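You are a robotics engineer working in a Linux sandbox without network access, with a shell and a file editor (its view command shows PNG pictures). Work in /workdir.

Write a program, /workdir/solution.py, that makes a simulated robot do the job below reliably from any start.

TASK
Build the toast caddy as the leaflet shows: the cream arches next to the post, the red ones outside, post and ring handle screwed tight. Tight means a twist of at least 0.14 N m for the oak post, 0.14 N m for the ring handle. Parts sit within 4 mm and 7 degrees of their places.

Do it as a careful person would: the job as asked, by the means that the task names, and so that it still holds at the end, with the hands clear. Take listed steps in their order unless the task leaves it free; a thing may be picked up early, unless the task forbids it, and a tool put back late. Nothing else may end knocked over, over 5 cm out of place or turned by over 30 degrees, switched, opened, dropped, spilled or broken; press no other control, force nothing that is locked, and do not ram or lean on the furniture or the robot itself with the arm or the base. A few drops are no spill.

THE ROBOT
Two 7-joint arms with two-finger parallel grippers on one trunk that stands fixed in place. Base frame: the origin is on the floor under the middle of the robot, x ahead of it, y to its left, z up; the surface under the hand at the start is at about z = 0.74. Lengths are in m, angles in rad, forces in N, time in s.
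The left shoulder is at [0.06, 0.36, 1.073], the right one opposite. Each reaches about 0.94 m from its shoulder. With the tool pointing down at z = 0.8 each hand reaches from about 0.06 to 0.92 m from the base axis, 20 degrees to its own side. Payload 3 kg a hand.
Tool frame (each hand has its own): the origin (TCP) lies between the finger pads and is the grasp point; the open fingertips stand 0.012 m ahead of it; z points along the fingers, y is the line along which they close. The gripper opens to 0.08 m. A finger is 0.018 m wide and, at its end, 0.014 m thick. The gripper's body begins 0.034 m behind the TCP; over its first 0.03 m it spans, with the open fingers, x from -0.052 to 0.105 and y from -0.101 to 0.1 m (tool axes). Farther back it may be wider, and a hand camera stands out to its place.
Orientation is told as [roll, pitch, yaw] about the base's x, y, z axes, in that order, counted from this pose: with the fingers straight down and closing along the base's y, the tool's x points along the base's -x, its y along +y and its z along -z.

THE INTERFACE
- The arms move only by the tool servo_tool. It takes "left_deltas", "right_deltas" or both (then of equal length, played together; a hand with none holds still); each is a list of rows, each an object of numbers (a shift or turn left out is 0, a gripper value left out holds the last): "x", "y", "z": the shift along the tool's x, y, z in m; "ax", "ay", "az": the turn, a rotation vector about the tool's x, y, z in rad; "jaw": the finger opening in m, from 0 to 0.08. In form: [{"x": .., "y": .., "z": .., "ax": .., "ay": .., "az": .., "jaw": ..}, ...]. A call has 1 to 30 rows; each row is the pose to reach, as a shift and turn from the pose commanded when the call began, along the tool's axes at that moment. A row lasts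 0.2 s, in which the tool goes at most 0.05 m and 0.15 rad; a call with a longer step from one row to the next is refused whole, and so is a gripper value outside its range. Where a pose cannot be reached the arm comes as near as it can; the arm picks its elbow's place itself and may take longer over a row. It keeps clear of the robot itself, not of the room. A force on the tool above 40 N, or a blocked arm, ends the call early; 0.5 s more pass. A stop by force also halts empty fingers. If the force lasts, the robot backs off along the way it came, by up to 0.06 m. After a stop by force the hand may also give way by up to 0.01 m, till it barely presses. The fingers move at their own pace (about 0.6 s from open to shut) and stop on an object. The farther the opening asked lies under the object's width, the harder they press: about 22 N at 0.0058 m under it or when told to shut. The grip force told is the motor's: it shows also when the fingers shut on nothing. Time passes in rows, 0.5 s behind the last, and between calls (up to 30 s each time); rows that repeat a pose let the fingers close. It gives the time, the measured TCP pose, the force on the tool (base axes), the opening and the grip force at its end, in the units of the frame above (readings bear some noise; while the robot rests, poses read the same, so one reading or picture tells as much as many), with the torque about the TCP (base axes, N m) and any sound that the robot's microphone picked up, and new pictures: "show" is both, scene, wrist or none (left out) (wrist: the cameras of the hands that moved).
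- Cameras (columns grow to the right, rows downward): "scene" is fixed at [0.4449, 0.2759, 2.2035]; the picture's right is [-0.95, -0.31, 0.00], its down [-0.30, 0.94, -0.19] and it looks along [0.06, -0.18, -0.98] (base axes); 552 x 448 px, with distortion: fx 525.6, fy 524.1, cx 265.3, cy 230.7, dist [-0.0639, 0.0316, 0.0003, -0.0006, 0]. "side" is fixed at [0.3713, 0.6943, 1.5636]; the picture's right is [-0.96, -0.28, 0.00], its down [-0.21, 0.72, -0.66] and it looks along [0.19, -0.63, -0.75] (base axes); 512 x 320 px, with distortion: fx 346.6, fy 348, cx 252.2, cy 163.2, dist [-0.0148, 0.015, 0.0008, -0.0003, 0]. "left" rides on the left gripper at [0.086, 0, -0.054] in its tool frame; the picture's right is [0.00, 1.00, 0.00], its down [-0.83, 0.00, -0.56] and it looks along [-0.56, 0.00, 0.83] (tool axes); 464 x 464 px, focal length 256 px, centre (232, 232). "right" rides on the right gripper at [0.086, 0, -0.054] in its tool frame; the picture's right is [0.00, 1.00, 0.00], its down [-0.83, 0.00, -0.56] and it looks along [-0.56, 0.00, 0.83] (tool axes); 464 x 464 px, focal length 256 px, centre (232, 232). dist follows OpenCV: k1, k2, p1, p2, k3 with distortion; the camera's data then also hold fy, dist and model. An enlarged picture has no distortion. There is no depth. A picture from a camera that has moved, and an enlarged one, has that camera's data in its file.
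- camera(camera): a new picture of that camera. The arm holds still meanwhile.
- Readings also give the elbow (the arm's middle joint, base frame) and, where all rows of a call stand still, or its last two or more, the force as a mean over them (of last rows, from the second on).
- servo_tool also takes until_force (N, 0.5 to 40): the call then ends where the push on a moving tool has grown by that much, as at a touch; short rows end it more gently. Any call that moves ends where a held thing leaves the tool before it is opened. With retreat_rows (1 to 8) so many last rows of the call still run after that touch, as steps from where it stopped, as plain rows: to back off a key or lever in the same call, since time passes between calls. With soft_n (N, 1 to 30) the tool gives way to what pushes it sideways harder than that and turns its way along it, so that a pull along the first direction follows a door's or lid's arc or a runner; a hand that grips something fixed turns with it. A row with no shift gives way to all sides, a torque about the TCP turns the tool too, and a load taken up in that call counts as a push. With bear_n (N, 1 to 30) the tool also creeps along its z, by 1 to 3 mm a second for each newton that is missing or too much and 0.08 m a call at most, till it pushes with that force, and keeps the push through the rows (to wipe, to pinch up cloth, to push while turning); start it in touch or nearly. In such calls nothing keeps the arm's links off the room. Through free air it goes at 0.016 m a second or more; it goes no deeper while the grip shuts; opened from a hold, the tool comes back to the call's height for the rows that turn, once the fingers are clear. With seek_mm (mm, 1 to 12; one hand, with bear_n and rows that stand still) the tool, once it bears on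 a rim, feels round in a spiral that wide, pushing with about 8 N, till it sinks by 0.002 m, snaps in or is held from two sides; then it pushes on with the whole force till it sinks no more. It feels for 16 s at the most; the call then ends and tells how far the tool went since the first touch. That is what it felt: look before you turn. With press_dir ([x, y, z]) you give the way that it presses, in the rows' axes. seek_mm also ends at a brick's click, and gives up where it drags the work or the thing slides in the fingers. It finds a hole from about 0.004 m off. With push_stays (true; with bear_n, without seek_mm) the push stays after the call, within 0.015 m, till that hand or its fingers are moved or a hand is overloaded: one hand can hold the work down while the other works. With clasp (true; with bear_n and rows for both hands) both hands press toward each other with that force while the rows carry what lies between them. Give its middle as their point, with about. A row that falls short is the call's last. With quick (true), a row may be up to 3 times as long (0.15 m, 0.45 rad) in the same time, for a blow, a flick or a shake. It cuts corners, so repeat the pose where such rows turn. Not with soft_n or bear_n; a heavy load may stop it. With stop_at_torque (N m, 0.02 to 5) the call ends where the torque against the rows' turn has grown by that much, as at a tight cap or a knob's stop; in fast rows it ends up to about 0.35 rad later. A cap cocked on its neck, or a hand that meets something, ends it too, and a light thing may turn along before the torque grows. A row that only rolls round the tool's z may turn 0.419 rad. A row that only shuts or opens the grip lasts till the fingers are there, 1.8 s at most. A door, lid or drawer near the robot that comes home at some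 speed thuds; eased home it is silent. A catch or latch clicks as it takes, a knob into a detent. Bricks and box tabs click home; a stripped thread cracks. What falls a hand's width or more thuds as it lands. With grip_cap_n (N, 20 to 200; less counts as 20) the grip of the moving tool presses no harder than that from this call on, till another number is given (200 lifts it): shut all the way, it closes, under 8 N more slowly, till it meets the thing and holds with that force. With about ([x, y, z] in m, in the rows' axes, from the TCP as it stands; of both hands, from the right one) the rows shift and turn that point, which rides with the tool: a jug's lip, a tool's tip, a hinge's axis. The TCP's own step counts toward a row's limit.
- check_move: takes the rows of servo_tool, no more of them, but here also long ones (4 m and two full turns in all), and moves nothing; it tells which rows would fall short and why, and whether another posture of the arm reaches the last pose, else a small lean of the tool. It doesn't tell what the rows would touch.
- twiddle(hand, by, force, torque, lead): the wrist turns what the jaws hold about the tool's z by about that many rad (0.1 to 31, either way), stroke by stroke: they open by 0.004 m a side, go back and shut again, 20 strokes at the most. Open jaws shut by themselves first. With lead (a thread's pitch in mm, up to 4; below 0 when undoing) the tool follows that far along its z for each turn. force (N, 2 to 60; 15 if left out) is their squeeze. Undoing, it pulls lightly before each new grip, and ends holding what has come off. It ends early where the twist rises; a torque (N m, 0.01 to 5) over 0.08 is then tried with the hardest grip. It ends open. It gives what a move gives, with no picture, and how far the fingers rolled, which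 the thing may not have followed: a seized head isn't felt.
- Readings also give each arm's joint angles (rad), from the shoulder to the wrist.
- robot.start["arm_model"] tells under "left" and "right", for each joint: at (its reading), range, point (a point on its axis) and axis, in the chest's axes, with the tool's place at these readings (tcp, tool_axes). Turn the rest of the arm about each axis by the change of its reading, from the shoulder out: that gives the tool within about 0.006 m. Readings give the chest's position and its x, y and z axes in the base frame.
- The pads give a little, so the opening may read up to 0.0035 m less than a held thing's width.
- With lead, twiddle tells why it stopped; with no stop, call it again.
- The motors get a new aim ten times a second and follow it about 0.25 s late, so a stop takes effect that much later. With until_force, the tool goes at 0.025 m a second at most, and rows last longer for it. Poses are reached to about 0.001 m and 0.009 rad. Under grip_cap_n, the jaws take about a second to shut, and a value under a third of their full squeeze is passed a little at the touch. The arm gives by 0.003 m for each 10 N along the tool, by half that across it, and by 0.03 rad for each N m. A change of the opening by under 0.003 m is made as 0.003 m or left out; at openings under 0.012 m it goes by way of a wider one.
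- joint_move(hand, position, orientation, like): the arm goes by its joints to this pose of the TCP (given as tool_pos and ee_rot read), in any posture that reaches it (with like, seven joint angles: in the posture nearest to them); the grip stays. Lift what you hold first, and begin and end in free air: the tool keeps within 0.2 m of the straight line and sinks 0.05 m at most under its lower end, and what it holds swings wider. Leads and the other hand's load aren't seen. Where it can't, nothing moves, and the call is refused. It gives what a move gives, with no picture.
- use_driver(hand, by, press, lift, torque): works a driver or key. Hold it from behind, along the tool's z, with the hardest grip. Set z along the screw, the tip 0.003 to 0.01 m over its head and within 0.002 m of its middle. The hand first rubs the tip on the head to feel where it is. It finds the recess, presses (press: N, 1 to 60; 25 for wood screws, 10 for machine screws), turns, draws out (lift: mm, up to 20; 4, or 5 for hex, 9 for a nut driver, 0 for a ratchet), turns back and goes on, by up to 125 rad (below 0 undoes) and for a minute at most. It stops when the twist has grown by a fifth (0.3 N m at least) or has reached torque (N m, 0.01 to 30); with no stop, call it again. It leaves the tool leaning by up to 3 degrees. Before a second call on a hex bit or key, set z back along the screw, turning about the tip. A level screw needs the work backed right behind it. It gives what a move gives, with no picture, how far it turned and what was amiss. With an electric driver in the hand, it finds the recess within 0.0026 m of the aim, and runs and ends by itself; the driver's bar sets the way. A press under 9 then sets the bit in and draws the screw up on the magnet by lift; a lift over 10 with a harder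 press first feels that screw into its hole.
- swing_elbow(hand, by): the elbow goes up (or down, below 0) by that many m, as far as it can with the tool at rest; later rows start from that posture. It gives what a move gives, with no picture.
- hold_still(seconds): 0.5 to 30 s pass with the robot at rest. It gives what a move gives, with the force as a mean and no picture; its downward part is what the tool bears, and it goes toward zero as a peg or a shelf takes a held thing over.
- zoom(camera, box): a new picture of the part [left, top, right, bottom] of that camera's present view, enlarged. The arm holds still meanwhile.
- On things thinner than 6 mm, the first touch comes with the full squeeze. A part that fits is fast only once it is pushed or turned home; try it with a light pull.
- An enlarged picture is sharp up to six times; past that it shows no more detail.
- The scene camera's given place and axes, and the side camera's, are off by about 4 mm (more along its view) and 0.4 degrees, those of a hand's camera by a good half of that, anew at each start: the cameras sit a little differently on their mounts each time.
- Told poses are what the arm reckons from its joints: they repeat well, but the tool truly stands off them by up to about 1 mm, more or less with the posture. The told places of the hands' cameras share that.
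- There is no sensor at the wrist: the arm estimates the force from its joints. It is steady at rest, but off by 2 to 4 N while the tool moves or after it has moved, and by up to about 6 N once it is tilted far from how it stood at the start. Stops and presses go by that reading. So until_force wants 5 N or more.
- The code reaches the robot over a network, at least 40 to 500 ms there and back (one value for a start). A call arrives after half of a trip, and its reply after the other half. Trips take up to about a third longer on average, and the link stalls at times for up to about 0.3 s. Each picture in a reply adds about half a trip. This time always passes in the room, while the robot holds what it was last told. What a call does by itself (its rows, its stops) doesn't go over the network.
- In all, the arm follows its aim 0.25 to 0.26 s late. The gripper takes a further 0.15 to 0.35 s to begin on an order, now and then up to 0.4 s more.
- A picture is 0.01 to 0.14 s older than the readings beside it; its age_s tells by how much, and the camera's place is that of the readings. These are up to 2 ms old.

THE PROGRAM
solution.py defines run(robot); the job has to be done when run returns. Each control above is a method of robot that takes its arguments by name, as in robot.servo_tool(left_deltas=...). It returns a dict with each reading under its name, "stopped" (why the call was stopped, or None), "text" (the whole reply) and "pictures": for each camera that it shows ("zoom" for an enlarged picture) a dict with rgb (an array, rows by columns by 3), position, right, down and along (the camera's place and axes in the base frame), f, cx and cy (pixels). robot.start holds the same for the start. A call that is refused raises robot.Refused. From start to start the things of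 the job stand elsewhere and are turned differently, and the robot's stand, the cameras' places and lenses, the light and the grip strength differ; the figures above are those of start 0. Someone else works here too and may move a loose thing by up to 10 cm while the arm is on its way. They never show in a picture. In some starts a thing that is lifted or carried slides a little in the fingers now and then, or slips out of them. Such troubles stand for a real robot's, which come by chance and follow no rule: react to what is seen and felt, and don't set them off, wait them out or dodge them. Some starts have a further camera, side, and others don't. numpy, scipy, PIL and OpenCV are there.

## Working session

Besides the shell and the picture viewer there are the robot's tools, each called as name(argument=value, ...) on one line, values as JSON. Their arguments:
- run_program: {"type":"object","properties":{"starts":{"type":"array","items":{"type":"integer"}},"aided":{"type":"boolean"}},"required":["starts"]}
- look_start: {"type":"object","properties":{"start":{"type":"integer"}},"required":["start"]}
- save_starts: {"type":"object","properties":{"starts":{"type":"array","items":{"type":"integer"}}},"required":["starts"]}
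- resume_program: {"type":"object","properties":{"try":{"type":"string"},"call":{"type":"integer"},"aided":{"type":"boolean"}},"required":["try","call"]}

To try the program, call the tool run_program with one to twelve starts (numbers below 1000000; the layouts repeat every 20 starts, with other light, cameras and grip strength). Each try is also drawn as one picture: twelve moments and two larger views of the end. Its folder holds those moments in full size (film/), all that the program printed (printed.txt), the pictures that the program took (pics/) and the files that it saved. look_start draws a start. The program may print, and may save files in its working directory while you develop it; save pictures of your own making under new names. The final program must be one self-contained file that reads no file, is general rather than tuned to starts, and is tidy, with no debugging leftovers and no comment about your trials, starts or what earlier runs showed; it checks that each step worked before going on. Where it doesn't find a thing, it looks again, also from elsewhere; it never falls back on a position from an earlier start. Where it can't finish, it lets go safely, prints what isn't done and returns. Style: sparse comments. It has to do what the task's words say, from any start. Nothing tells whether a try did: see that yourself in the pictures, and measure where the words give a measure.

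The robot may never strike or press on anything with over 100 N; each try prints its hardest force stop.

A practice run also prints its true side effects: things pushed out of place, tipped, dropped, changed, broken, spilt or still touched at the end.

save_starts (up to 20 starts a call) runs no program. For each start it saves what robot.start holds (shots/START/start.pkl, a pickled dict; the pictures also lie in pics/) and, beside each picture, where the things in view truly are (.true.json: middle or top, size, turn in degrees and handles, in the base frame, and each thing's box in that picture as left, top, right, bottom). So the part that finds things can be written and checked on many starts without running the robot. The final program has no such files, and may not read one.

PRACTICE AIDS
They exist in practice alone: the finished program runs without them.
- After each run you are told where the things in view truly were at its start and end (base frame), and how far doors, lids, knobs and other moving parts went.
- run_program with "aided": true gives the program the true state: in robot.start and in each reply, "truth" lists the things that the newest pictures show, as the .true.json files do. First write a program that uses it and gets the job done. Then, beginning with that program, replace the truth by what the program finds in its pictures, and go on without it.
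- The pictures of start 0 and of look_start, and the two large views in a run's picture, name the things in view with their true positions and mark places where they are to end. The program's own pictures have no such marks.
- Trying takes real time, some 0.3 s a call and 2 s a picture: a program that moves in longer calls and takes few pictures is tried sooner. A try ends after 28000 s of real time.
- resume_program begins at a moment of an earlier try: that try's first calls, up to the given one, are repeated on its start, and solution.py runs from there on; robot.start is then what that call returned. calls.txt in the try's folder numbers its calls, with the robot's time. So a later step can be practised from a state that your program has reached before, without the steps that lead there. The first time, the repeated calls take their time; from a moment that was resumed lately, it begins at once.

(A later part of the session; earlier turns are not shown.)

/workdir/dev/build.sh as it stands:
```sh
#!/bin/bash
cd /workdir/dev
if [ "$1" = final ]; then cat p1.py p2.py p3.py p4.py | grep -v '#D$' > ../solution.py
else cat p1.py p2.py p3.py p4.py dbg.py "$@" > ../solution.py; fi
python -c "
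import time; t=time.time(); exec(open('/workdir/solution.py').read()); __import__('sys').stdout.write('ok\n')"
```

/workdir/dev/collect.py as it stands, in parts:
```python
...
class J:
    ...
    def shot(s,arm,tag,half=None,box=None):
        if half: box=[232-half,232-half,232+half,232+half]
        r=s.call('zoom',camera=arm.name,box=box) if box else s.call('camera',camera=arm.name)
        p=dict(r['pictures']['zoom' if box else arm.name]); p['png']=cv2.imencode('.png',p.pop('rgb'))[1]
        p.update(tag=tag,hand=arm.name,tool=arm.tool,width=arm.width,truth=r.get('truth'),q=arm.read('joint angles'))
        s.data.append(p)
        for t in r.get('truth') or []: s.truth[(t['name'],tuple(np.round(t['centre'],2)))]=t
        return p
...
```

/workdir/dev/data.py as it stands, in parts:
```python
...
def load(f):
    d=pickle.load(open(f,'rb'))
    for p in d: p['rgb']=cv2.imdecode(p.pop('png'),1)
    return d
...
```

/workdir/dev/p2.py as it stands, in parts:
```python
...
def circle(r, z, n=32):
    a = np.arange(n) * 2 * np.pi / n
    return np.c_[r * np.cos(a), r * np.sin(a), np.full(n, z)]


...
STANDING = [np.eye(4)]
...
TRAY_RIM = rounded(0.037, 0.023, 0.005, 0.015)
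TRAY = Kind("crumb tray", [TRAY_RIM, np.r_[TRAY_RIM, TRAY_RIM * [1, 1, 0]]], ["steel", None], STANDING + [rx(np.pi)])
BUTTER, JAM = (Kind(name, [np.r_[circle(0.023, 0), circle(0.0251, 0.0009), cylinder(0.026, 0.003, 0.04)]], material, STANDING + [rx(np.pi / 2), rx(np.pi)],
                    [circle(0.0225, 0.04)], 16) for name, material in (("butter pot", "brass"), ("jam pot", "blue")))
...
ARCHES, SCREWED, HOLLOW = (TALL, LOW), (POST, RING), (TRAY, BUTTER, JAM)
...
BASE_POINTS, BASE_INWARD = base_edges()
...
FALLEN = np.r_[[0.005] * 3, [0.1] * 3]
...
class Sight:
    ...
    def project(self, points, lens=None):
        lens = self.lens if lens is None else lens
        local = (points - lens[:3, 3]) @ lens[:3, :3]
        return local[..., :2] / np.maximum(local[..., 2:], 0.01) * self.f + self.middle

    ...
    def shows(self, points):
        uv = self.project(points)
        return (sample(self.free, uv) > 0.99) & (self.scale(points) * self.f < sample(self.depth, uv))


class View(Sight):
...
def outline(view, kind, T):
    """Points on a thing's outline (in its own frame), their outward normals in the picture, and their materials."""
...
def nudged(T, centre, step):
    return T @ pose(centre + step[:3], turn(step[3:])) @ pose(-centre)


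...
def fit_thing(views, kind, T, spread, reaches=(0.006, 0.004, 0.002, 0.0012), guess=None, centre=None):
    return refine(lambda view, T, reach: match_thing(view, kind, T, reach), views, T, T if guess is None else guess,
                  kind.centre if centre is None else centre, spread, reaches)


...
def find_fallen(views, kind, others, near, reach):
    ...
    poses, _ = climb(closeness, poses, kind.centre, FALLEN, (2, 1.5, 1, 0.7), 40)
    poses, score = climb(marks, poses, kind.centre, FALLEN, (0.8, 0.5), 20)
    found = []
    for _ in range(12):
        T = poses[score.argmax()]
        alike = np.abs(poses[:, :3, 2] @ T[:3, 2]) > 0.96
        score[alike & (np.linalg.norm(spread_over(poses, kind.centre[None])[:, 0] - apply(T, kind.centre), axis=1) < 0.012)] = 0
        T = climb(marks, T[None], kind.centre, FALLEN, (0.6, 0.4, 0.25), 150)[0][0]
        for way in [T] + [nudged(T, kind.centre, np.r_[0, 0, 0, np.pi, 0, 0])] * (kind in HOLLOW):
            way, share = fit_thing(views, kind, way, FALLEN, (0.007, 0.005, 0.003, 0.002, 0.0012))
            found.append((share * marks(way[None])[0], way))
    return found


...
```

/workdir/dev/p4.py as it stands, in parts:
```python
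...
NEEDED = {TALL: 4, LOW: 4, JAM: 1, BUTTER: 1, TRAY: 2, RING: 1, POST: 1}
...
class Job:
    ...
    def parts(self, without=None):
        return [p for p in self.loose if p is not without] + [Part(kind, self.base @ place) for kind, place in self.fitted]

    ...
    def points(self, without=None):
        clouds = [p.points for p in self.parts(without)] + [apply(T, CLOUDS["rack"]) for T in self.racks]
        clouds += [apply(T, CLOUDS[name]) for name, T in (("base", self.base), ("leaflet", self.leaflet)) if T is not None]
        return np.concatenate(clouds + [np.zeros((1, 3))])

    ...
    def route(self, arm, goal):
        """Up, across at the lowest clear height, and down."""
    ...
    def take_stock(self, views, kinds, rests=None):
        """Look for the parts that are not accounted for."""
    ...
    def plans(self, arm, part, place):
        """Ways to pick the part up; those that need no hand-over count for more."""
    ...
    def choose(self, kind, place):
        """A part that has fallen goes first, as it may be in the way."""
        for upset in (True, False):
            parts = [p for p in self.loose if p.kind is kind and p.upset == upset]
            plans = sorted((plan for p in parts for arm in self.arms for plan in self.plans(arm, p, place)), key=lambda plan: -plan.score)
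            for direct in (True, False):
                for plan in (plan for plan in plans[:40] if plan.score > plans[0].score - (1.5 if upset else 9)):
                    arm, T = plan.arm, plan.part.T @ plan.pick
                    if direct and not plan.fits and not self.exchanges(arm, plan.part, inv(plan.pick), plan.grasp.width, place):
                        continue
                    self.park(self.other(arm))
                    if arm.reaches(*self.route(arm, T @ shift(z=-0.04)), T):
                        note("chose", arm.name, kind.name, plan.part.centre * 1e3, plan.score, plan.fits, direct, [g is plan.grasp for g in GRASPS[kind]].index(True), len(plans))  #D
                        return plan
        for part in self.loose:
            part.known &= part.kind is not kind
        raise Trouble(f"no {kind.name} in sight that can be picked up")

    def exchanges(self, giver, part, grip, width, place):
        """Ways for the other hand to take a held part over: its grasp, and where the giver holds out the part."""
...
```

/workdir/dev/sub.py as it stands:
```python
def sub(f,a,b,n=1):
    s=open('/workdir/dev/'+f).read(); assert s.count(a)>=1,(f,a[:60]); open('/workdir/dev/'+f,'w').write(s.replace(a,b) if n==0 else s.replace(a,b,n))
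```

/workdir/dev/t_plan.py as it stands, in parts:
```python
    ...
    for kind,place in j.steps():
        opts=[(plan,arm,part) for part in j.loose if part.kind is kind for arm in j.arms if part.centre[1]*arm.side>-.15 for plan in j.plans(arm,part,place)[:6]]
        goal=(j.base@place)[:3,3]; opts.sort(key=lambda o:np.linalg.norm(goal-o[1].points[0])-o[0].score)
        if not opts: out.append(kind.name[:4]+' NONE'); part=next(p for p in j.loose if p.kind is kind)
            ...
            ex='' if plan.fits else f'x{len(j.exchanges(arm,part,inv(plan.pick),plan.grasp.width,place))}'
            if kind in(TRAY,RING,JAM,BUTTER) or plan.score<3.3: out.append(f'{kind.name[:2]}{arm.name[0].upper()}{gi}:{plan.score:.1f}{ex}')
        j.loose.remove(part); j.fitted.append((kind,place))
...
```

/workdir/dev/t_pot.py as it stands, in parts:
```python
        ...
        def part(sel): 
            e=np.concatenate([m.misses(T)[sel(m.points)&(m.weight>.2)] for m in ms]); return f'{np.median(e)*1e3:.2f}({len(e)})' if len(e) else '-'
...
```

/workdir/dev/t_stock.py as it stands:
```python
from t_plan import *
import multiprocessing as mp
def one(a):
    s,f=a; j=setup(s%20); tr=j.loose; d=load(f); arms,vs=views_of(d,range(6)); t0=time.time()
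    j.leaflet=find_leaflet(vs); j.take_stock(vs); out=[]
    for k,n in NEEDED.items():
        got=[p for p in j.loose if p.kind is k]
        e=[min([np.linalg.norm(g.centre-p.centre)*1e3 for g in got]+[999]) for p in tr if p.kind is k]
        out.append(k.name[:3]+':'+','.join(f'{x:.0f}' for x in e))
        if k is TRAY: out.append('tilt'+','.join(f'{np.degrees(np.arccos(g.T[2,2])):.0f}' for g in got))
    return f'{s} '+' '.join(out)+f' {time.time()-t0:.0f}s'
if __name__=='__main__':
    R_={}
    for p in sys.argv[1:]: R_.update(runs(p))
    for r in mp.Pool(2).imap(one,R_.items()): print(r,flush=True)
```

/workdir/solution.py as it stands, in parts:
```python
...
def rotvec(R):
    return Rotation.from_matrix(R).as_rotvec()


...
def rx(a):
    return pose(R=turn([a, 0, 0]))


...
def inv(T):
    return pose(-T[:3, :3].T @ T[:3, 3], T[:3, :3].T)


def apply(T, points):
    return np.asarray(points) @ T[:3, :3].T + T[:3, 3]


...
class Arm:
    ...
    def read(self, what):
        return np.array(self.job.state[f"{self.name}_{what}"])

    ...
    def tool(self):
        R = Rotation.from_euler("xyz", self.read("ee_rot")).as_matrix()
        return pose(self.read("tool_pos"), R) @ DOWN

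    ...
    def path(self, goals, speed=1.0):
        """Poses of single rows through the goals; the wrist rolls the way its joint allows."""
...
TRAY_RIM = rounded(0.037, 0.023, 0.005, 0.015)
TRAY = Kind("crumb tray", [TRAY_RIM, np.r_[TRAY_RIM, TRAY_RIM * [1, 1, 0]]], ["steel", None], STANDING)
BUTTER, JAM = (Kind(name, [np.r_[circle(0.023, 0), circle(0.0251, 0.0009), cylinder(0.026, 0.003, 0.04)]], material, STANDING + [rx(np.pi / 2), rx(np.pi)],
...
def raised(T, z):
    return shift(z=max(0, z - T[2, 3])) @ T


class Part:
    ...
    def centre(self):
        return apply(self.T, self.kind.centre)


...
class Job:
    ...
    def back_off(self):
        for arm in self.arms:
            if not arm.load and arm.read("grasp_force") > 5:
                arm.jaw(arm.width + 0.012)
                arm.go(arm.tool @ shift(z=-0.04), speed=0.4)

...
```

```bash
        raise Trouble(f"the {part.kind.name} does not go in")

    def twist(self, arm, angle, sink):
        """Turn the held part clockwise about its own axis."""
        start, axis = arm.tool, (arm.tool @ arm.grip)[:3, 3]
        shares = np.linspace(0, 1, int(angle / 0.135) + 2)[1:]
        poses = [pose(axis - s * sink * UP) @ rz(-s * angle) @ pose(-axis) @ start for s in shares]
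        arm.play(poses + poses[-1:])
        arm.load.turned += angle

    def regrip(self, arm, place):
        """Open, wind the wrist back as far as it goes, and shut again on the part that stands on its stud."""
        part, grasp = arm.load, GRASPS[arm.load.kind][0]
        standing, height = arm.tool @ arm.grip, (self.base @ place)[2, 3] + LEAD * max(THREAD - part.turned, 0)
        part.T, arm.load = pose([*standing[:2, 3], height]) @ rz(yaw_of(standing)), None
        arm.jaw(0.074 if part.kind is RING else grasp.opening)
        wrist, step = arm.joints[6], 2 * np.pi / len(part.kind.spins)
        ahead = (yaw_of(part.T @ grasp.pose) - yaw_of(arm.tool)) % step
        back = max(a for a in ahead + step * np.arange(-1, 16) if wrist + a < arm.limits[6, 1] - 0.3)
        part.T = part.T @ rz(back - yaw_of(part.T @ grasp.pose) + yaw_of(arm.tool))
        arm.play([part.T @ rz(a) @ grasp.pose for a in np.linspace(-back, 0, int(abs(back) / 0.135) + 2)])
        if not -0.0045 < arm.jaw(0) - grasp.width < 0.003:
            raise Trouble(f"the {part.kind.name} is not on its stud")
        arm.load, arm.grasp, arm.grip = part, grasp, inv(grasp.pose)

    def screw(self, arm, place):
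        """Run the part down its thread, then go on in small steps under a light push until the twist has risen."""
        part, watcher = arm.load, self.other(arm)
        twists, limit = part.twists, max(part.turned, THREAD) + 7

        def room():
            return arm.joints[6] - arm.limits[6, 0] - 0.3

        while part.turned < THREAD - 1.201:
            angle = min(max(room(), 0), THREAD - 1.2 - part.turned)
            self.twist(arm, angle, LEAD * angle)
            self.regrip(arm, place)
            note("stroke", part.turned, arm.width, arm.joints[6], arm.read("force"), *offsets(inv(self.base @ place) @ arm.tool @ arm.grip))  #D
        self.watch(watcher)
        heading, push = self.base, 0.0
        while part.turned < THREAD + 0.55 or np.mean(twists[-4:]) - np.mean(twists[:10]) < 0.24:
            if room() < 0.1:
                self.regrip(arm, place)
                push = 0.0
            sink = 0.002 if not push else 0.0003 * (arm.read("force")[2] < 5 and push < 0.005)
            self.twist(arm, 0.1, sink)
            push += sink
            twists.append(arm.read("ft_torque")[2])
            TW.append(f"{twists[-1] * 100:.0f}/{arm.read('force')[2]:.0f}")  #D
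            if len(twists) > 12 and len(twists) % 3 == 0 and self.watch(watcher) and gap(self.base, heading)[1] > 0.1:
                break
            if part.turned > limit:
                raise Trouble(f"the {part.kind.name} does not come tight")
        note("tight", part.turned, *TW, arm.width, np.degrees(gap(self.base, heading)[1])); TW.clear()  #D
        self.watch(watcher)
        if part.kind is POST:
            self.draw_near(arm, push)
        part.tight = True

    def far_end(self):
        """Which end of the base is harder to reach, and how far it is from the nearer shoulder."""
        reach = {s: min(np.linalg.norm((apply(self.base, [s * POT_X, 0, 0]) - arm.points[0])[:2]) for arm in self.arms) for s in (1, -1)}
        return max(reach.items(), key=lambda item: item[1])

    def draw_near(self, arm, push):
        """Slide the base lengthwise by its post until both ends are in reach."""
        end, reach = self.far_end()
        if reach > REACH + 0.005:
            self.park(self.other(arm))
            start = shift(z=push + 0.001) @ arm.tool
            arm.go(start, pose(-end * min((reach - REACH) / 0.85, 0.09) * self.base[:3, 0]) @ start, speed=0.08)
            self.base = shift(*(arm.tool - start)[:2, 3]) @ self.base
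            arm.go(shift(z=-0.003) @ arm.tool, speed=0.05, until_force=6)
            arm.load.T = arm.tool @ arm.grip
            self.vantage(self.other(arm), arm.load, [arm.tool @ LENS], None, apply(self.base, BASE_POINTS))
            self.watch(self.other(arm))

    def check(self, arm, part, place):
        goal = self.base @ place
        part.T = goal @ rz(yaw_of(inv(goal) @ part.T))
        mark, part.T = track(self.sights(arm, part, place), part.kind, part.T, np.r_[0.002, 0.002, 0.004, 0.04, 0.04, 0.02])
        note("check", mark, *offsets(inv(self.base @ place) @ part.T))  #D
        if mark < part.kind.sure or not self.sits(part, place):
            raise Trouble(f"the {part.kind.name} does not show in its place")

    def fit(self, kind, place):
        part = next((p for p in self.loose if p.kind is kind and p.known and self.sits(p, place)), None)
        if not part or kind in SCREWED and not part.tight:
            if part:
                arm = self.grab(kind, place)
            else:
                arm, spun = self.fetch(kind, place)
                self.insert(arm, spun)
                part = arm.load
                part.turned, part.twists, part.tight = 0.0, [], False
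            try:
                if kind in SCREWED:
                    self.screw(arm, place)
            finally:
                if arm.load:
                    self.let_go(arm)
            self.check(arm, part, place)
        self.loose.remove(part)
        self.fitted.append((kind, place @ rz(yaw_of(inv(self.base @ place) @ part.T)) if kind is RING else place))
        self.tried = []
        note("FITTED", kind.name)  #D

    # ---- the whole

    def steps(self):
        """The leaflet's steps; of two ends of the base, the one that is harder to reach comes first."""
        far, left = self.far_end()[0], np.copysign(1, self.base[1, 0])
        steps = [(POST, POST_PLACE)] + [(TRAY, shift(s * TRAY_X, 0, DECK)) for s in (far, -far)]
        for kind, slots in ((TALL, SLOTS[:2]), (LOW, SLOTS[2:])):
            steps += [(kind, shift(s * x, 0, DECK) @ rz(np.pi / 2)) for s in (far, -far) for x in slots]
        steps += [(BUTTER, shift(left * POT_X, 0, DECK)), (JAM, shift(-left * POT_X, 0, DECK))]
        return steps + [(RING, shift(z=SEAT + 0.112))]

    def back_off(self):
        """Draw empty hands back from whatever they are at."""
        for arm in self.arms:
            if not arm.load and arm.width > 0.002 and arm.read("grasp_force") > 5:
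                arm.jaw(arm.width + 0.012)
                arm.go(arm.tool @ shift(z=-0.04), speed=0.4)
            elif not arm.load and self.other(arm).load and gap(arm.tool, self.other(arm).tool)[0] < 0.2:
                arm.go(arm.tool @ shift(z=-0.06), speed=0.5)

    def empty_hands(self):
        self.back_off()
        for arm in self.arms:
            if arm.load:
                self.put_down(arm)

    def recover(self, kind):
        """See again where the base and the parts in doubt are."""
        arm = self.arms[int(self.base[1, 3] < 0)]
        self.park(self.other(arm))
        arm.go(*self.route(arm, looking_at(self.base[:3, 3], 0.37, self.rng.uniform(-0.8, 0.8), 0.25)), jaw=0.08)
        if not self.follow_base([self.look(arm)]) and not self.follow_base(self.overview(True)[2::3]):
            raise Trouble("the base is out of sight")
        for part in [p for p in self.loose if not p.known]:
            self.locate(part)
        if self.missing(kind):
            self.survey(kind)

    def do(self, kind, place):
        held = 0
        for attempt in range(14):
            try:
                self.back_off()
                held = held + 1 if any(arm.load for arm in self.arms) else 0
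                if held > 2:
                    self.empty_hands()
                if not any(arm.load for arm in self.arms) and (attempt or not all(p.known for p in self.loose)):
                    self.recover(kind)
                return self.fit(kind, place)
            except (Trouble, self.robot.Refused) as trouble:
                print(f"{trouble}; trying again")
        raise Trouble(f"the {kind.name} could not be fitted")

    def review(self):
        """Look at the caddy from all sides; a part that does not show in its place counts as loose again."""
        views = self.look_round(Part(POST, self.base @ POST_PLACE), 0.2)
        self.follow_base(views)
        for entry in list(self.fitted):
            kind, place = entry
            self.fitted.remove(entry)
            part = Part(kind, self.base @ place)
            mark, part.T = track([view.behind(self.pieces(part.centre)) for view in views], kind, part.T, 0.4 * FALLEN)
            note("review", kind.name, mark, *offsets(inv(self.base @ place) @ part.T))  #D
            if mark > 0.5 * kind.sure and self.sits(part, place):
                self.fitted.append(entry)
            else:
                part.T, part.known, part.tight = self.base @ place, False, True
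                self.loose.append(part)

    def fill(self, steps):
        for kind, place in steps:
            if skip(self, kind):  #D
                continue  #D
            if not any(k is kind and gap(T, place)[0] < 0.001 for k, T in self.fitted):
                self.do(kind, place)

    def build(self):
        self.prepare()
        steps = self.steps()
        self.fill(steps)
        self.review()
        self.fill(steps)


def run(robot):
    job = Job(robot)
    try:
        job.build()
        print("The toast caddy is built.")
    except (Trouble, robot.Refused) as trouble:
        missing = {kind.name: count - sum(k is kind for k, _ in job.fitted) for kind, count in NEEDED.items()}
        print(f"Not done: {trouble}. Not fitted:", ", ".join(f"{n} {name}" for name, n in missing.items() if n))
    finally:  #D
        dump()  #D
    try:
        job.empty_hands()
        for arm in job.arms:
            job.park(arm)
    except (Trouble, robot.Refused) as trouble:
        print(f"The hands are not clear: {trouble}")
E
python - <<'E'
from sub import sub
sub('p4.py','''            if len(options) > 100 and False:  #D
                pass  #D
''','')
sub('p3.py','Plan = namedtuple("Plan", "score grasp pick fits")','Plan = namedtuple("Plan", "score arm part grasp pick fits")')
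sub('p2.py','''    grid = np.mgrid[near[0] - reach:near[0] + reach:cell, near[1] - reach:near[1] + reach:cell, TABLE + 0.002:TABLE + 0.16:cell]
    grid, away = grid.transpose(1, 2, 3, 0), {}
''','''    low, high = near[:2] - reach, near[:2] + reach
    grid, away = np.mgrid[low[0]:high[0]:cell, low[1]:high[1]:cell, TABLE + 0.002:TABLE + 0.16:cell].transpose(1, 2, 3, 0), {}
''')
sub('p2.py','def find_fallen(views, kind, others, near, reach=0.22):','def find_fallen(views, kind, others, near, reach):')
sub('p4.py','''        for entry in list(self.fitted):
            kind, place = entry
            self.fitted.remove(entry)
''','''        for _ in range(len(self.fitted)):
            kind, place = self.fitted.pop(0)
''')
sub('p4.py','self.fitted.append(entry)','self.fitted.append((kind, place))')
E
grep -n "cover(" p*.py; sed -n '/^def sample/,/^class Sight/p' p2.py | head -12
```

```text
p4.py:636:    def recover(self, kind):
p4.py:657:                    self.recover(kind)
def sample(image, uv):
    """Interpolated values at pixel positions; zero outside."""
    grid = (uv.reshape(-1, 2) - 0.5).astype(np.float32)
    count = len(grid)
    grid = np.r_[grid, np.zeros((-count % 1024, 2), np.float32)].reshape(-1, 1024, 2)
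    values = cv2.remap(image, np.clip(grid, -9, 9999), None, cv2.INTER_LINEAR)
    return values.reshape(-1, *image.shape[2:])[:count].reshape(*uv.shape[:-1], *image.shape[2:])


class Sight:
```

```bash
cd /workdir/dev; python - <<'E'
from sub import sub
sub('p4.py','if not arm.load and arm.width > 0.002 and arm.read','if not arm.load and arm.read')
sub('p4.py','''            for direct in (True, False):
                for plan in (plan for plan in plans[:40] if plan.score > plans[0].score - (1.5 if upset else 9)):
                    arm, T = plan.arm, plan.part.T @ plan.pick
                    if direct and not plan.fits and not self.exchanges(arm, plan.part, inv(plan.pick), plan.grasp.width, place):
                        continue
''','''            fair = max((plan.score for plan in plans if upset and not plan.fits), default=-9) - 1.2
            for direct in (True, False):
                for plan in plans[:40]:
                    arm, T = plan.arm, plan.part.T @ plan.pick
                    if direct and not plan.fits and (plan.score < fair or not self.exchanges(arm, plan.part, inv(plan.pick), plan.grasp.width, place)):
                        continue
''')
sub('p2.py','["steel", None], STANDING + [rx(np.pi)])','["steel", None], STANDING)')
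sub('p2.py','* (kind in HOLLOW):','* (kind in (BUTTER, JAM)):')
sub('p2.py','''            way, share = fit_thing(views, kind, way, FALLEN''','''            if kind is TRAY and way[2, 2] < 0:
                way = nudged(way, TRAY_RIM.mean(0), np.r_[0, 0, 0, np.pi, 0, 0])
            way, share = fit_thing(views, kind, way, FALLEN''')
E
cat > dbg.py <<'E'

import pickle, time
np.set_printoptions(suppress=True, linewidth=200, precision=1)
SHOTS, LOG, JOB, KEPT, TRUTH = [], [], [], [], [None]
SKIP = (); TW = []; DROP = {}; MOST = 99
_init = Job.__init__
def _new(self, robot):
    _init(self, robot); JOB.append(self); self.drng = np.random.default_rng(int(abs(robot.start["pictures"]["scene"]["position"][0]) * 1e7) + int(robot.start["pictures"]["scene"]["rgb"].sum())); self.due = None; self.drops = 0; self.dropped = {}
Job.__init__ = _new
_vinit = View.__init__
def _vnew(self, picture, arm): _vinit(self, picture, arm); self.raw = picture["rgb"]; self.n = len(SHOTS); SHOTS.append(dict({k: v for k, v in picture.items() if k != "rgb"}, png=cv2.imencode(".png", picture["rgb"])[1], hand=arm.name, tool=arm.tool, width=arm.width, mount=arm.mount, cast=arm.cast, tag="", truth=TRUTH[0]))
View.__init__ = _vnew
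def fmt(x):
    if isinstance(x, (float, np.floating)): return f"{x:.2g}" if abs(x) < 1 else f"{x:.1f}"
    if isinstance(x, np.ndarray): return "[" + " ".join(f"{v:.2f}" if np.abs(x).max() <= 1 else f"{v:.1f}" if np.abs(x).max() < 20 else f"{v:.0f}" for v in x.ravel()) + "]"
    if isinstance(x, (tuple, list)): return "(" + " ".join(map(fmt, x)) + ")"
    return str(x)[:140]
def offsets(D): return D[:3, 3] * 1e3, rotvec(D[:3, :3]) * 1e3
def note(*a, shot=None):
    tag = ""
    if shot:
        for v in shot[0]:
            im = v.raw.copy(); kind, T = shot[1:]
            P = BASE_POINTS[v.shows(apply(T, BASE_POINTS))] if kind is None else outline(v, kind, T)[0]
            for q in v.project(apply(T, P)) if len(P) else (): cv2.circle(im, tuple(int(c) for c in np.clip((q - .5) * 16, -1e5, 1e5)), 14, (255, 0, 255), -1, cv2.LINE_AA, 4)
            cv2.imwrite(f"o{len(LOG):03d}_{v.n}.jpg", im[..., ::-1]); tag += f" #{v.n}"
    LOG.append(f"{len(LOG)} t{JOB[0].state['clock']:.0f} " + " ".join(map(fmt, a)) + tag)
    open("log.txt", "w").write("\n".join(LOG) + "\n")
NAMES = {"cream arch": "tall arch", "red arch": "low arch"}
def keep(job, views, part, near, T):
    true = [t for v in views for t in (SHOTS[v.n]["truth"] or []) if t["name"] == NAMES.get(part.kind.name, part.kind.name)]
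    others = [(p.kind.name, p.T) for p in job.parts(part)]
    true = [t for t in true if all(np.linalg.norm(np.array(t["centre"]) - p.centre) > 0.009 for p in job.parts(part) if p.kind is part.kind)]
    KEPT.append(dict(views=[v.n for v in views], kind=part.kind.name, guess=part.T, near=near, T=T, base=job.base, leaflet=job.leaflet, others=others, racks=job.racks, true=true[:1], line=len(LOG) - 1))
    if true: note("  true", np.array(true[0]["centre"]) * 1e3, "err", round(np.linalg.norm(np.array(true[0]["centre"]) - apply(T, part.kind.centre)) * 1e3), "tilt", true[0]["tilt"], round(np.degrees(np.arccos(np.clip(T[2, 2], -1, 1)))))
    pickle.dump(KEPT, open("kept.pkl", "wb"))
_print = print
def print(*a):
    note("PRINT", *a)
    if "trying again" not in a[0]: _print(*a)
def dump(): pickle.dump(SHOTS, open("data.pkl", "wb"))
def skip(job, kind): return kind.name in SKIP
_call = Job.call
def _c(self, name, **k):
    held = [a for a in self.arms if a.load and a.name + "_deltas" in k]
    if name == "servo_tool" and held and self.due is not None and "until_force" not in k:
        key = held[0].name + "_deltas"; rows = k[key]
        if self.due < len(rows):
            rows = [dict(r) for r in (rows + rows[-1:] * 3)[:min(self.due + 3, 30)]]
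            for r in rows[min(self.due, 27):]: r["jaw"] = min(held[0].width + 0.014, 0.08)
            self.state = self.robot.servo_tool(**{key: rows}); self.due = None; self.drops += 1
            note("DROP", held[0].load.kind.name, held[0].tool[:3, 3] * 1e3)
            self.robot.servo_tool(**{key: [dict(z=0)] * 3})
            k = {key: [dict(jaw=0.0)]}
        else: self.due -= len(rows)
    robot = self.robot
    class Spy:
        def __getattr__(_, n):
            def f(**kk):
                r = getattr(robot, n)(**kk); TRUTH[0] = r.get("truth")
                odd = [l for l in r["text"].split("\n") if not l.startswith(("left_", "right_", "chest", "clock", "truth", "left joints", "right joints")) and "as much as was asked" not in l and not l.startswith("stops so far")]
                if odd and n not in ("zoom", "camera", "check_move"): note("REPLY", n, *odd)
                return r
            return f
    self.robot = Spy()
    try: return _call(self, name, **k)
    finally: self.robot = robot
Job.call = _c
_pick = Job.pick
def _p(self, kind, place):
    self.due = None
    arm = _pick(self, kind, place)
    if self.drops < MOST and not arm.load.upset and self.drng.random() < DROP.get(kind.name, 0):
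        goal = raised(self.base @ place @ inv(arm.grip), 0.9)
        self.due = int(self.drng.integers(0, 0.85 * len(arm.path(self.route(arm, goal))) + 1))
    return arm
Job.pick = _p
_insert = Job.measure
def _i(self, *a): self.due = None; return _insert(self, *a)
Job.measure = _i
E
cat > dr.py <<'E'
DROP = {"oak post": 0.5, "crumb tray": 0.4, "cream arch": 0.3, "red arch": 0.3, "butter pot": 0.5, "jam pot": 0.5, "ring handle": 0.5}
E
./build.sh dr.py; python -m pyflakes ../solution.py 2>/dev/null | head; python - <<'E'
import re
s=open('t_plan.py').read()
s=s.replace("opts=[(plan,arm,part) for part in j.loose if part.kind is kind for arm in j.arms if part.centre[1]*arm.side>-.15 for plan in j.plans(arm,part,place)[:6]]","opts=[(plan,arm,part) for part in j.loose if part.kind is kind for arm in j.arms for plan in j.plans(arm,part,place)]").replace("goal=(j.base@place)[:3,3]; opts.sort(key=lambda o:np.linalg.norm(goal-o[1].points[0])-o[0].score)","opts.sort(key=lambda o:-o[0].score)").replace("plan.score<3.3","plan.score<2.6")
open('t_plan.py','w').write(s)
s=open('t_stock.py').read().replace("j.take_stock(vs)","j.loose=[]; j.take_stock(vs,NEEDED,1)"); open('t_stock.py','w').write(s)
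E
(python t_plan.py 0 1 2 3 4 5 6 7 8 9 > /tmp/a.txt 2>&1 & python t_plan.py 10 11 12 13 14 15 16 17 18 19 > /tmp/b.txt 2>&1; wait); cat /tmp/a.txt /tmp/b.txt
```

```text
ok
0 0.779 crL3:3.0 crR9:-2.1x0 buL3:3.0 jaR3:3.2 riR3:-1.7x32 10s
1 0.567 crR3:2.8 crL3:3.1 buL2:2.6 jaR3:3.6 riR3:-1.7x32 10s
2 0.637 crR3:1.3 crL8:-2.1x0 buL3:3.5 jaR3:3.6 riR2:-1.7x0 9s
3 0.539 crR3:2.9 crL11:-2.9x0 buL3:3.6 jaR3:3.6 riR3:-2.4x32 9s
4 0.718 crR3:2.9 crL3:2.5 buL3:3.1 jaR3:3.5 riR2:-1.7x0 9s
5 0.625 crR3:2.9 crL3:3.0 buL3:3.5 jaR3:3.5 riR3:-3.2x29 9s
6 0.721 crL3:2.7 crR9:-1.7x0 buL3:3.4 jaR3:3.4 riR3:-2.0x29 10s
7 0.594 crL3:1.7 crR11:-2.8x0 buL3:3.6 jaR3:3.6 riR3:-2.1x32 9s
8 0.520 crL3:3.0 crR3:2.4 buL3:3.6 jaR3:3.2 riR3:-2.7x32 10s
9 0.660 crL3:3.0 crR3:3.0 buL3:3.5 jaR3:3.5 riR3:-1.8x32 9s
10 0.797 crR3:2.8 crL3:3.1 buL3:3.3 jaR3:3.4 riR6:-2.5x0 11s
11 0.810 crL3:2.9 crR3:2.5 buL3:3.6 jaR1:3.0 riR3:-1.7x32 10s
12 0.745 crL3:3.0 crR5:2.7 buL3:3.2 jaR3:3.4 riR2:-1.7x0 9s
13 0.581 crR3:3.0 crL9:-1.9x0 buL3:3.6 jaR3:3.6 riR3:-2.2x32 9s
14 0.601 crL3:3.1 crR3:2.9 buL3:3.6 jaR3:3.4 riR3:-1.8x28 9s
15 0.590 crR3:3.0 crL3:3.1 buL3:3.6 jaR3:3.6 riR2:-2.1x0 9s
16 0.635 crR8:-1.7x0 crL8:-2.3x0 buL3:3.5 jaR3:3.1 riR2:-1.7x0 8s
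17 0.782 crL3:2.9 crL5:1.6 buL1:3.0 jaR3:3.5 riR3:-1.8x29 9s
18 0.752 crL3:3.0 crR11:-3.1x0 buL3:3.3 jaR3:3.4 riR3:-1.8x32 9s
19 0.653 crR3:1.8 crL9:-2.8x0 buL3:3.5 jaR3:3.5 riR3:-1.7x32 8s
```

```bash
cd /workdir/dev; cat build.sh; wc -l p1.py p2.py p3.py p4.py dbg.py dr.py; cat p1.py
```

```text
#!/bin/bash
cd /workdir/dev
if [ "$1" = final ]; then cat p1.py p2.py p3.py p4.py | grep -v '#D$' > ../solution.py
else cat p1.py p2.py p3.py p4.py dbg.py "$@" > ../solution.py; fi
python -c "
import time; t=time.time(); exec(open('/workdir/solution.py').read()); __import__('sys').stdout.write('ok\n')"
  235 p1.py
  610 p2.py
  158 p3.py
  709 p4.py
   80 dbg.py
    1 dr.py
 1793 total
"""Builds the toast caddy: post, crumb trays, cream arches, red arches, pots, ring handle."""
from collections import namedtuple
from copy import copy
from functools import partial

import cv2
import numpy as np
from scipy.ndimage import binary_dilation, distance_transform_edt
from scipy.optimize import least_squares
from scipy.spatial.transform import Rotation

TABLE = 0.740
UP = np.array([0.0, 0.0, 1.0])


class Trouble(Exception):
    """A step did not work."""


# ---------------------------------------------------------------- geometry

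def turn(vector):
    return Rotation.from_rotvec(vector).as_matrix()


def rotvec(R):
    return Rotation.from_matrix(R).as_rotvec()


def pose(p=(0, 0, 0), R=None):
    T = np.eye(4)
    T[:3, 3] = p
    if R is not None:
        T[:3, :3] = R
    return T


def shift(x=0.0, y=0.0, z=0.0):
    return pose((x, y, z))


def rx(a):
    return pose(R=turn([a, 0, 0]))


def ry(a):
    return pose(R=turn([0, a, 0]))


def rz(a):
    return pose(R=turn([0, 0, a]))


def inv(T):
    return pose(-T[:3, :3].T @ T[:3, 3], T[:3, :3].T)


def apply(T, points):
    return np.asarray(points) @ T[:3, :3].T + T[:3, 3]


def unit(v):
    return v / np.maximum(np.linalg.norm(v, axis=-1, keepdims=True), 1e-12)


def yaw_of(T):
    return np.arctan2(T[1, 0], T[0, 0])


def gap(A, B):
    return np.linalg.norm(A[:3, 3] - B[:3, 3]), np.linalg.norm(rotvec(A[:3, :3].T @ B[:3, :3]))


def swing(a, b):
    """Rotation vector of the shortest turn from direction a to direction b."""
    axis = np.cross(a, b)
    return unit(axis) * np.arctan2(np.linalg.norm(axis), a @ b)


DOWN = ry(np.pi)
LENS = pose((0.0856, 0, -0.0547), np.array([[0, -0.827, -0.562], [1, 0, 0], [0, -0.562, 0.827]]))


def tool_down(p, yaw=0.0, pitch=0.0):
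    return pose(p) @ rz(yaw) @ ry(pitch) @ DOWN


def looking_at(point, distance, yaw=0.0, pitch=0.0):
    """Tool pose that has the point in the middle of the hand's picture."""
    T = tool_down((0, 0, 0), yaw, pitch)
    return pose(point - apply(T @ LENS, [0, 0, distance])) @ T


# ---------------------------------------------------------------- arms

class Arm:
    def __init__(self, job, name):
        self.job, self.robot, self.name = job, job.robot, name
        self.side = 1 if name == "left" else -1
        start = self.robot.start
        model = start["arm_model"][name]
        chest = pose(start["chest position"], np.array(start["chest axes"]).T)
        self.q0 = np.array(model["at"])
        self.limits = np.array(model["range"])
        self.points = apply(chest, model["point"])
        self.axes = np.array(model["axis"]) @ chest[:3, :3].T
        self.tcp0 = chest @ pose(model["tcp"], np.array(model["tool_axes"]).T)
        self.mount, self.cast = np.zeros(6), np.zeros(2)
        self.home = tool_down((0.42, 0.42 * self.side, 1.08))
        self.load = self.grip = self.grasp = None

    def read(self, what):
        return np.array(self.job.state[f"{self.name}_{what}"])

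    @property
    def tool(self):
        R = Rotation.from_euler("xyz", self.read("ee_rot")).as_matrix()
        return pose(self.read("tool_pos"), R) @ DOWN

    @property
    def width(self):
        return float(self.read("gripper_width"))

    @property
    def joints(self):
        return self.read("joint angles")

    def forward(self, q):
        T, points, axes = np.eye(4), [], []
        turns = turn(self.axes * (q - self.q0)[:, None])
        for point, axis, R in zip(self.points, self.axes, turns):
            points.append(apply(T, point))
            axes.append(T[:3, :3] @ axis)
            T = T @ pose(point - R @ point, R)
        return T @ self.tcp0, np.array(points), np.array(axes)

    def solve(self, goal):
        """Joint angles with the elbow up, and how far they are from the arm's limits."""
        q = self.q0.copy()
        q[[2, 4]] = 0
        reach = goal[:2, 3] - self.points[0, :2]
        q[0] = np.arctan2(reach[1], reach[0]) * self.axes[0, 2]
        T, _, axes = self.forward(q)
        upright = turn(swing(T[:3, 2], goal[:3, 2])) @ T[:3, :3]
        q[6] += rotvec(goal[:3, :3] @ upright.T) @ goal[:3, 2] * np.sign(axes[6] @ T[:3, 2])
        for _ in range(25):
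            T, points, axes = self.forward(q)
            error = np.r_[goal[:3, 3] - T[:3, 3], 0.3 * rotvec(goal[:3, :3] @ T[:3, :3].T)]
            if np.linalg.norm(error) < 5e-4:
                break
            J = np.r_[np.cross(axes, T[:3, 3] - points).T, 0.3 * axes.T] * [1, 1, 0.4, 1, 1, 1, 1]
            step = J.T @ np.linalg.solve(J @ J.T + 1e-4 * np.eye(6), error) * [1, 1, 0.4, 1, 1, 1, 1]
            q += step * min(1, 0.5 / np.abs(step).max())
        else:
            return q, -1.0
        middle = self.limits[6].mean()
        q[6] = middle + (q[6] - middle + np.pi) % (2 * np.pi) - np.pi
        margin = np.minimum(q - self.limits[:, 0], self.limits[:, 1] - q)
        margin[3] -= 0.35
        return q, margin.min()

    def path(self, goals, speed=1.0):
        """Poses of single rows through the goals; the wrist rolls the way its joint allows."""
        T, wrist, poses = self.tool, self.joints[6], []
        for goal in goals:
            lean = swing(T[:3, 2], goal[:3, 2])
            roll = rotvec((turn(lean) @ T[:3, :3]).T @ goal[:3, :3])[2]
            move = goal[:3, 3] - T[:3, 3]
            if abs(roll) > 0.3 or np.linalg.norm(move[:2]) > 0.1:
                end = self.solve(goal)[0][6]
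                sense = np.sign(self.axes[6] @ self.tcp0[:3, 2])
                roll += 2 * np.pi * np.round((sense * (end - wrist) - roll) / (2 * np.pi))
                wrist = end
            angle = np.hypot(np.linalg.norm(lean), roll)
            count = int(np.ceil(max(np.linalg.norm(move) / 0.048, angle / 0.14, 1e-3) / speed))
            for s in np.arange(1, count + 1) / count:
                poses.append(pose(T[:3, 3] + s * move, turn(s * lean) @ T[:3, :3]) @ rz(s * roll))
            T = goal
        return poses

    def spheres(self, T, q, rolling=False):
        """Centres and radii of spheres that enclose the hand and the arm."""
        links = self.forward(q)[1]
        hand = [(0, y, -0.07) for y in (-0.07, 0, 0.07)] + [(0, -0.03, -0.01), (0, 0.03, -0.01), (0.08, 0, -0.06), (0, 0, -0.07)]
        centres = np.r_[np.linspace(links[1], links[3], 4), np.linspace(links[3], links[5], 7),
                        np.linspace(links[5], apply(T, [0, 0, -0.14]), 3), apply(T, hand)]
        return centres, np.r_[[0.07] * 14, [0.045] * 3, [0.03] * 3, 0.115 * rolling]

    def rows(self, origin, poses, jaw=None):
        rows, last = [], np.zeros(3)
        for T in poses:
            D = inv(origin) @ T
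            r = rotvec(D[:3, :3])
            last = min(r, r - 2 * np.pi * unit(r), key=lambda v: np.linalg.norm(v - last))
            rows.append(dict(zip(("x", "y", "z", "ax", "ay", "az"), map(float, np.r_[D[:3, 3], last]))))
            if jaw is not None:
                rows[-1]["jaw"] = float(np.clip(jaw, 0, 0.08))
        return rows

    def reaches(self, *goals):
        poses = self.path(goals)
        rows = self.rows(self.tool, poses[::-(len(poses) // 12 + 1)][::-1])
        try:
            return "short" not in self.robot.check_move(**{self.name + "_deltas": rows})["text"]
        except self.robot.Refused:
            return False

    def play(self, poses, jaw=None, **options):
        """Runs the rows; false if they ended at a touch that was felt for."""
        origin, stopped = self.tool, None
        for k in range(0, len(poses), 30):
            rows = self.rows(origin, poses[k:k + 30], jaw)
            stopped = self.job.call("servo_tool", **{self.name + "_deltas": rows}, **options)["stopped"]
            origin = poses[k:k + 30][-1]
            if stopped:
                break
        if stopped and "until_force" not in options:
            raise Trouble(f"the {self.name} hand was stopped")
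        return not stopped

    def feel(self):
        if self.load and self.width < 0.45 * self.grasp.width:
            part, self.load = self.load, None
            part.T = self.tool @ self.grip
            part.T[2, 3] -= part.floor - TABLE - 0.01
            raise Trouble(f"the {part.kind.name} slipped out of the fingers")

    def go(self, *goals, jaw=None, speed=1.0, **options):
        return self.play(self.path(goals, speed), jaw, **options)

    def jaw(self, width):
        self.play([self.tool], width)
        return self.width
```

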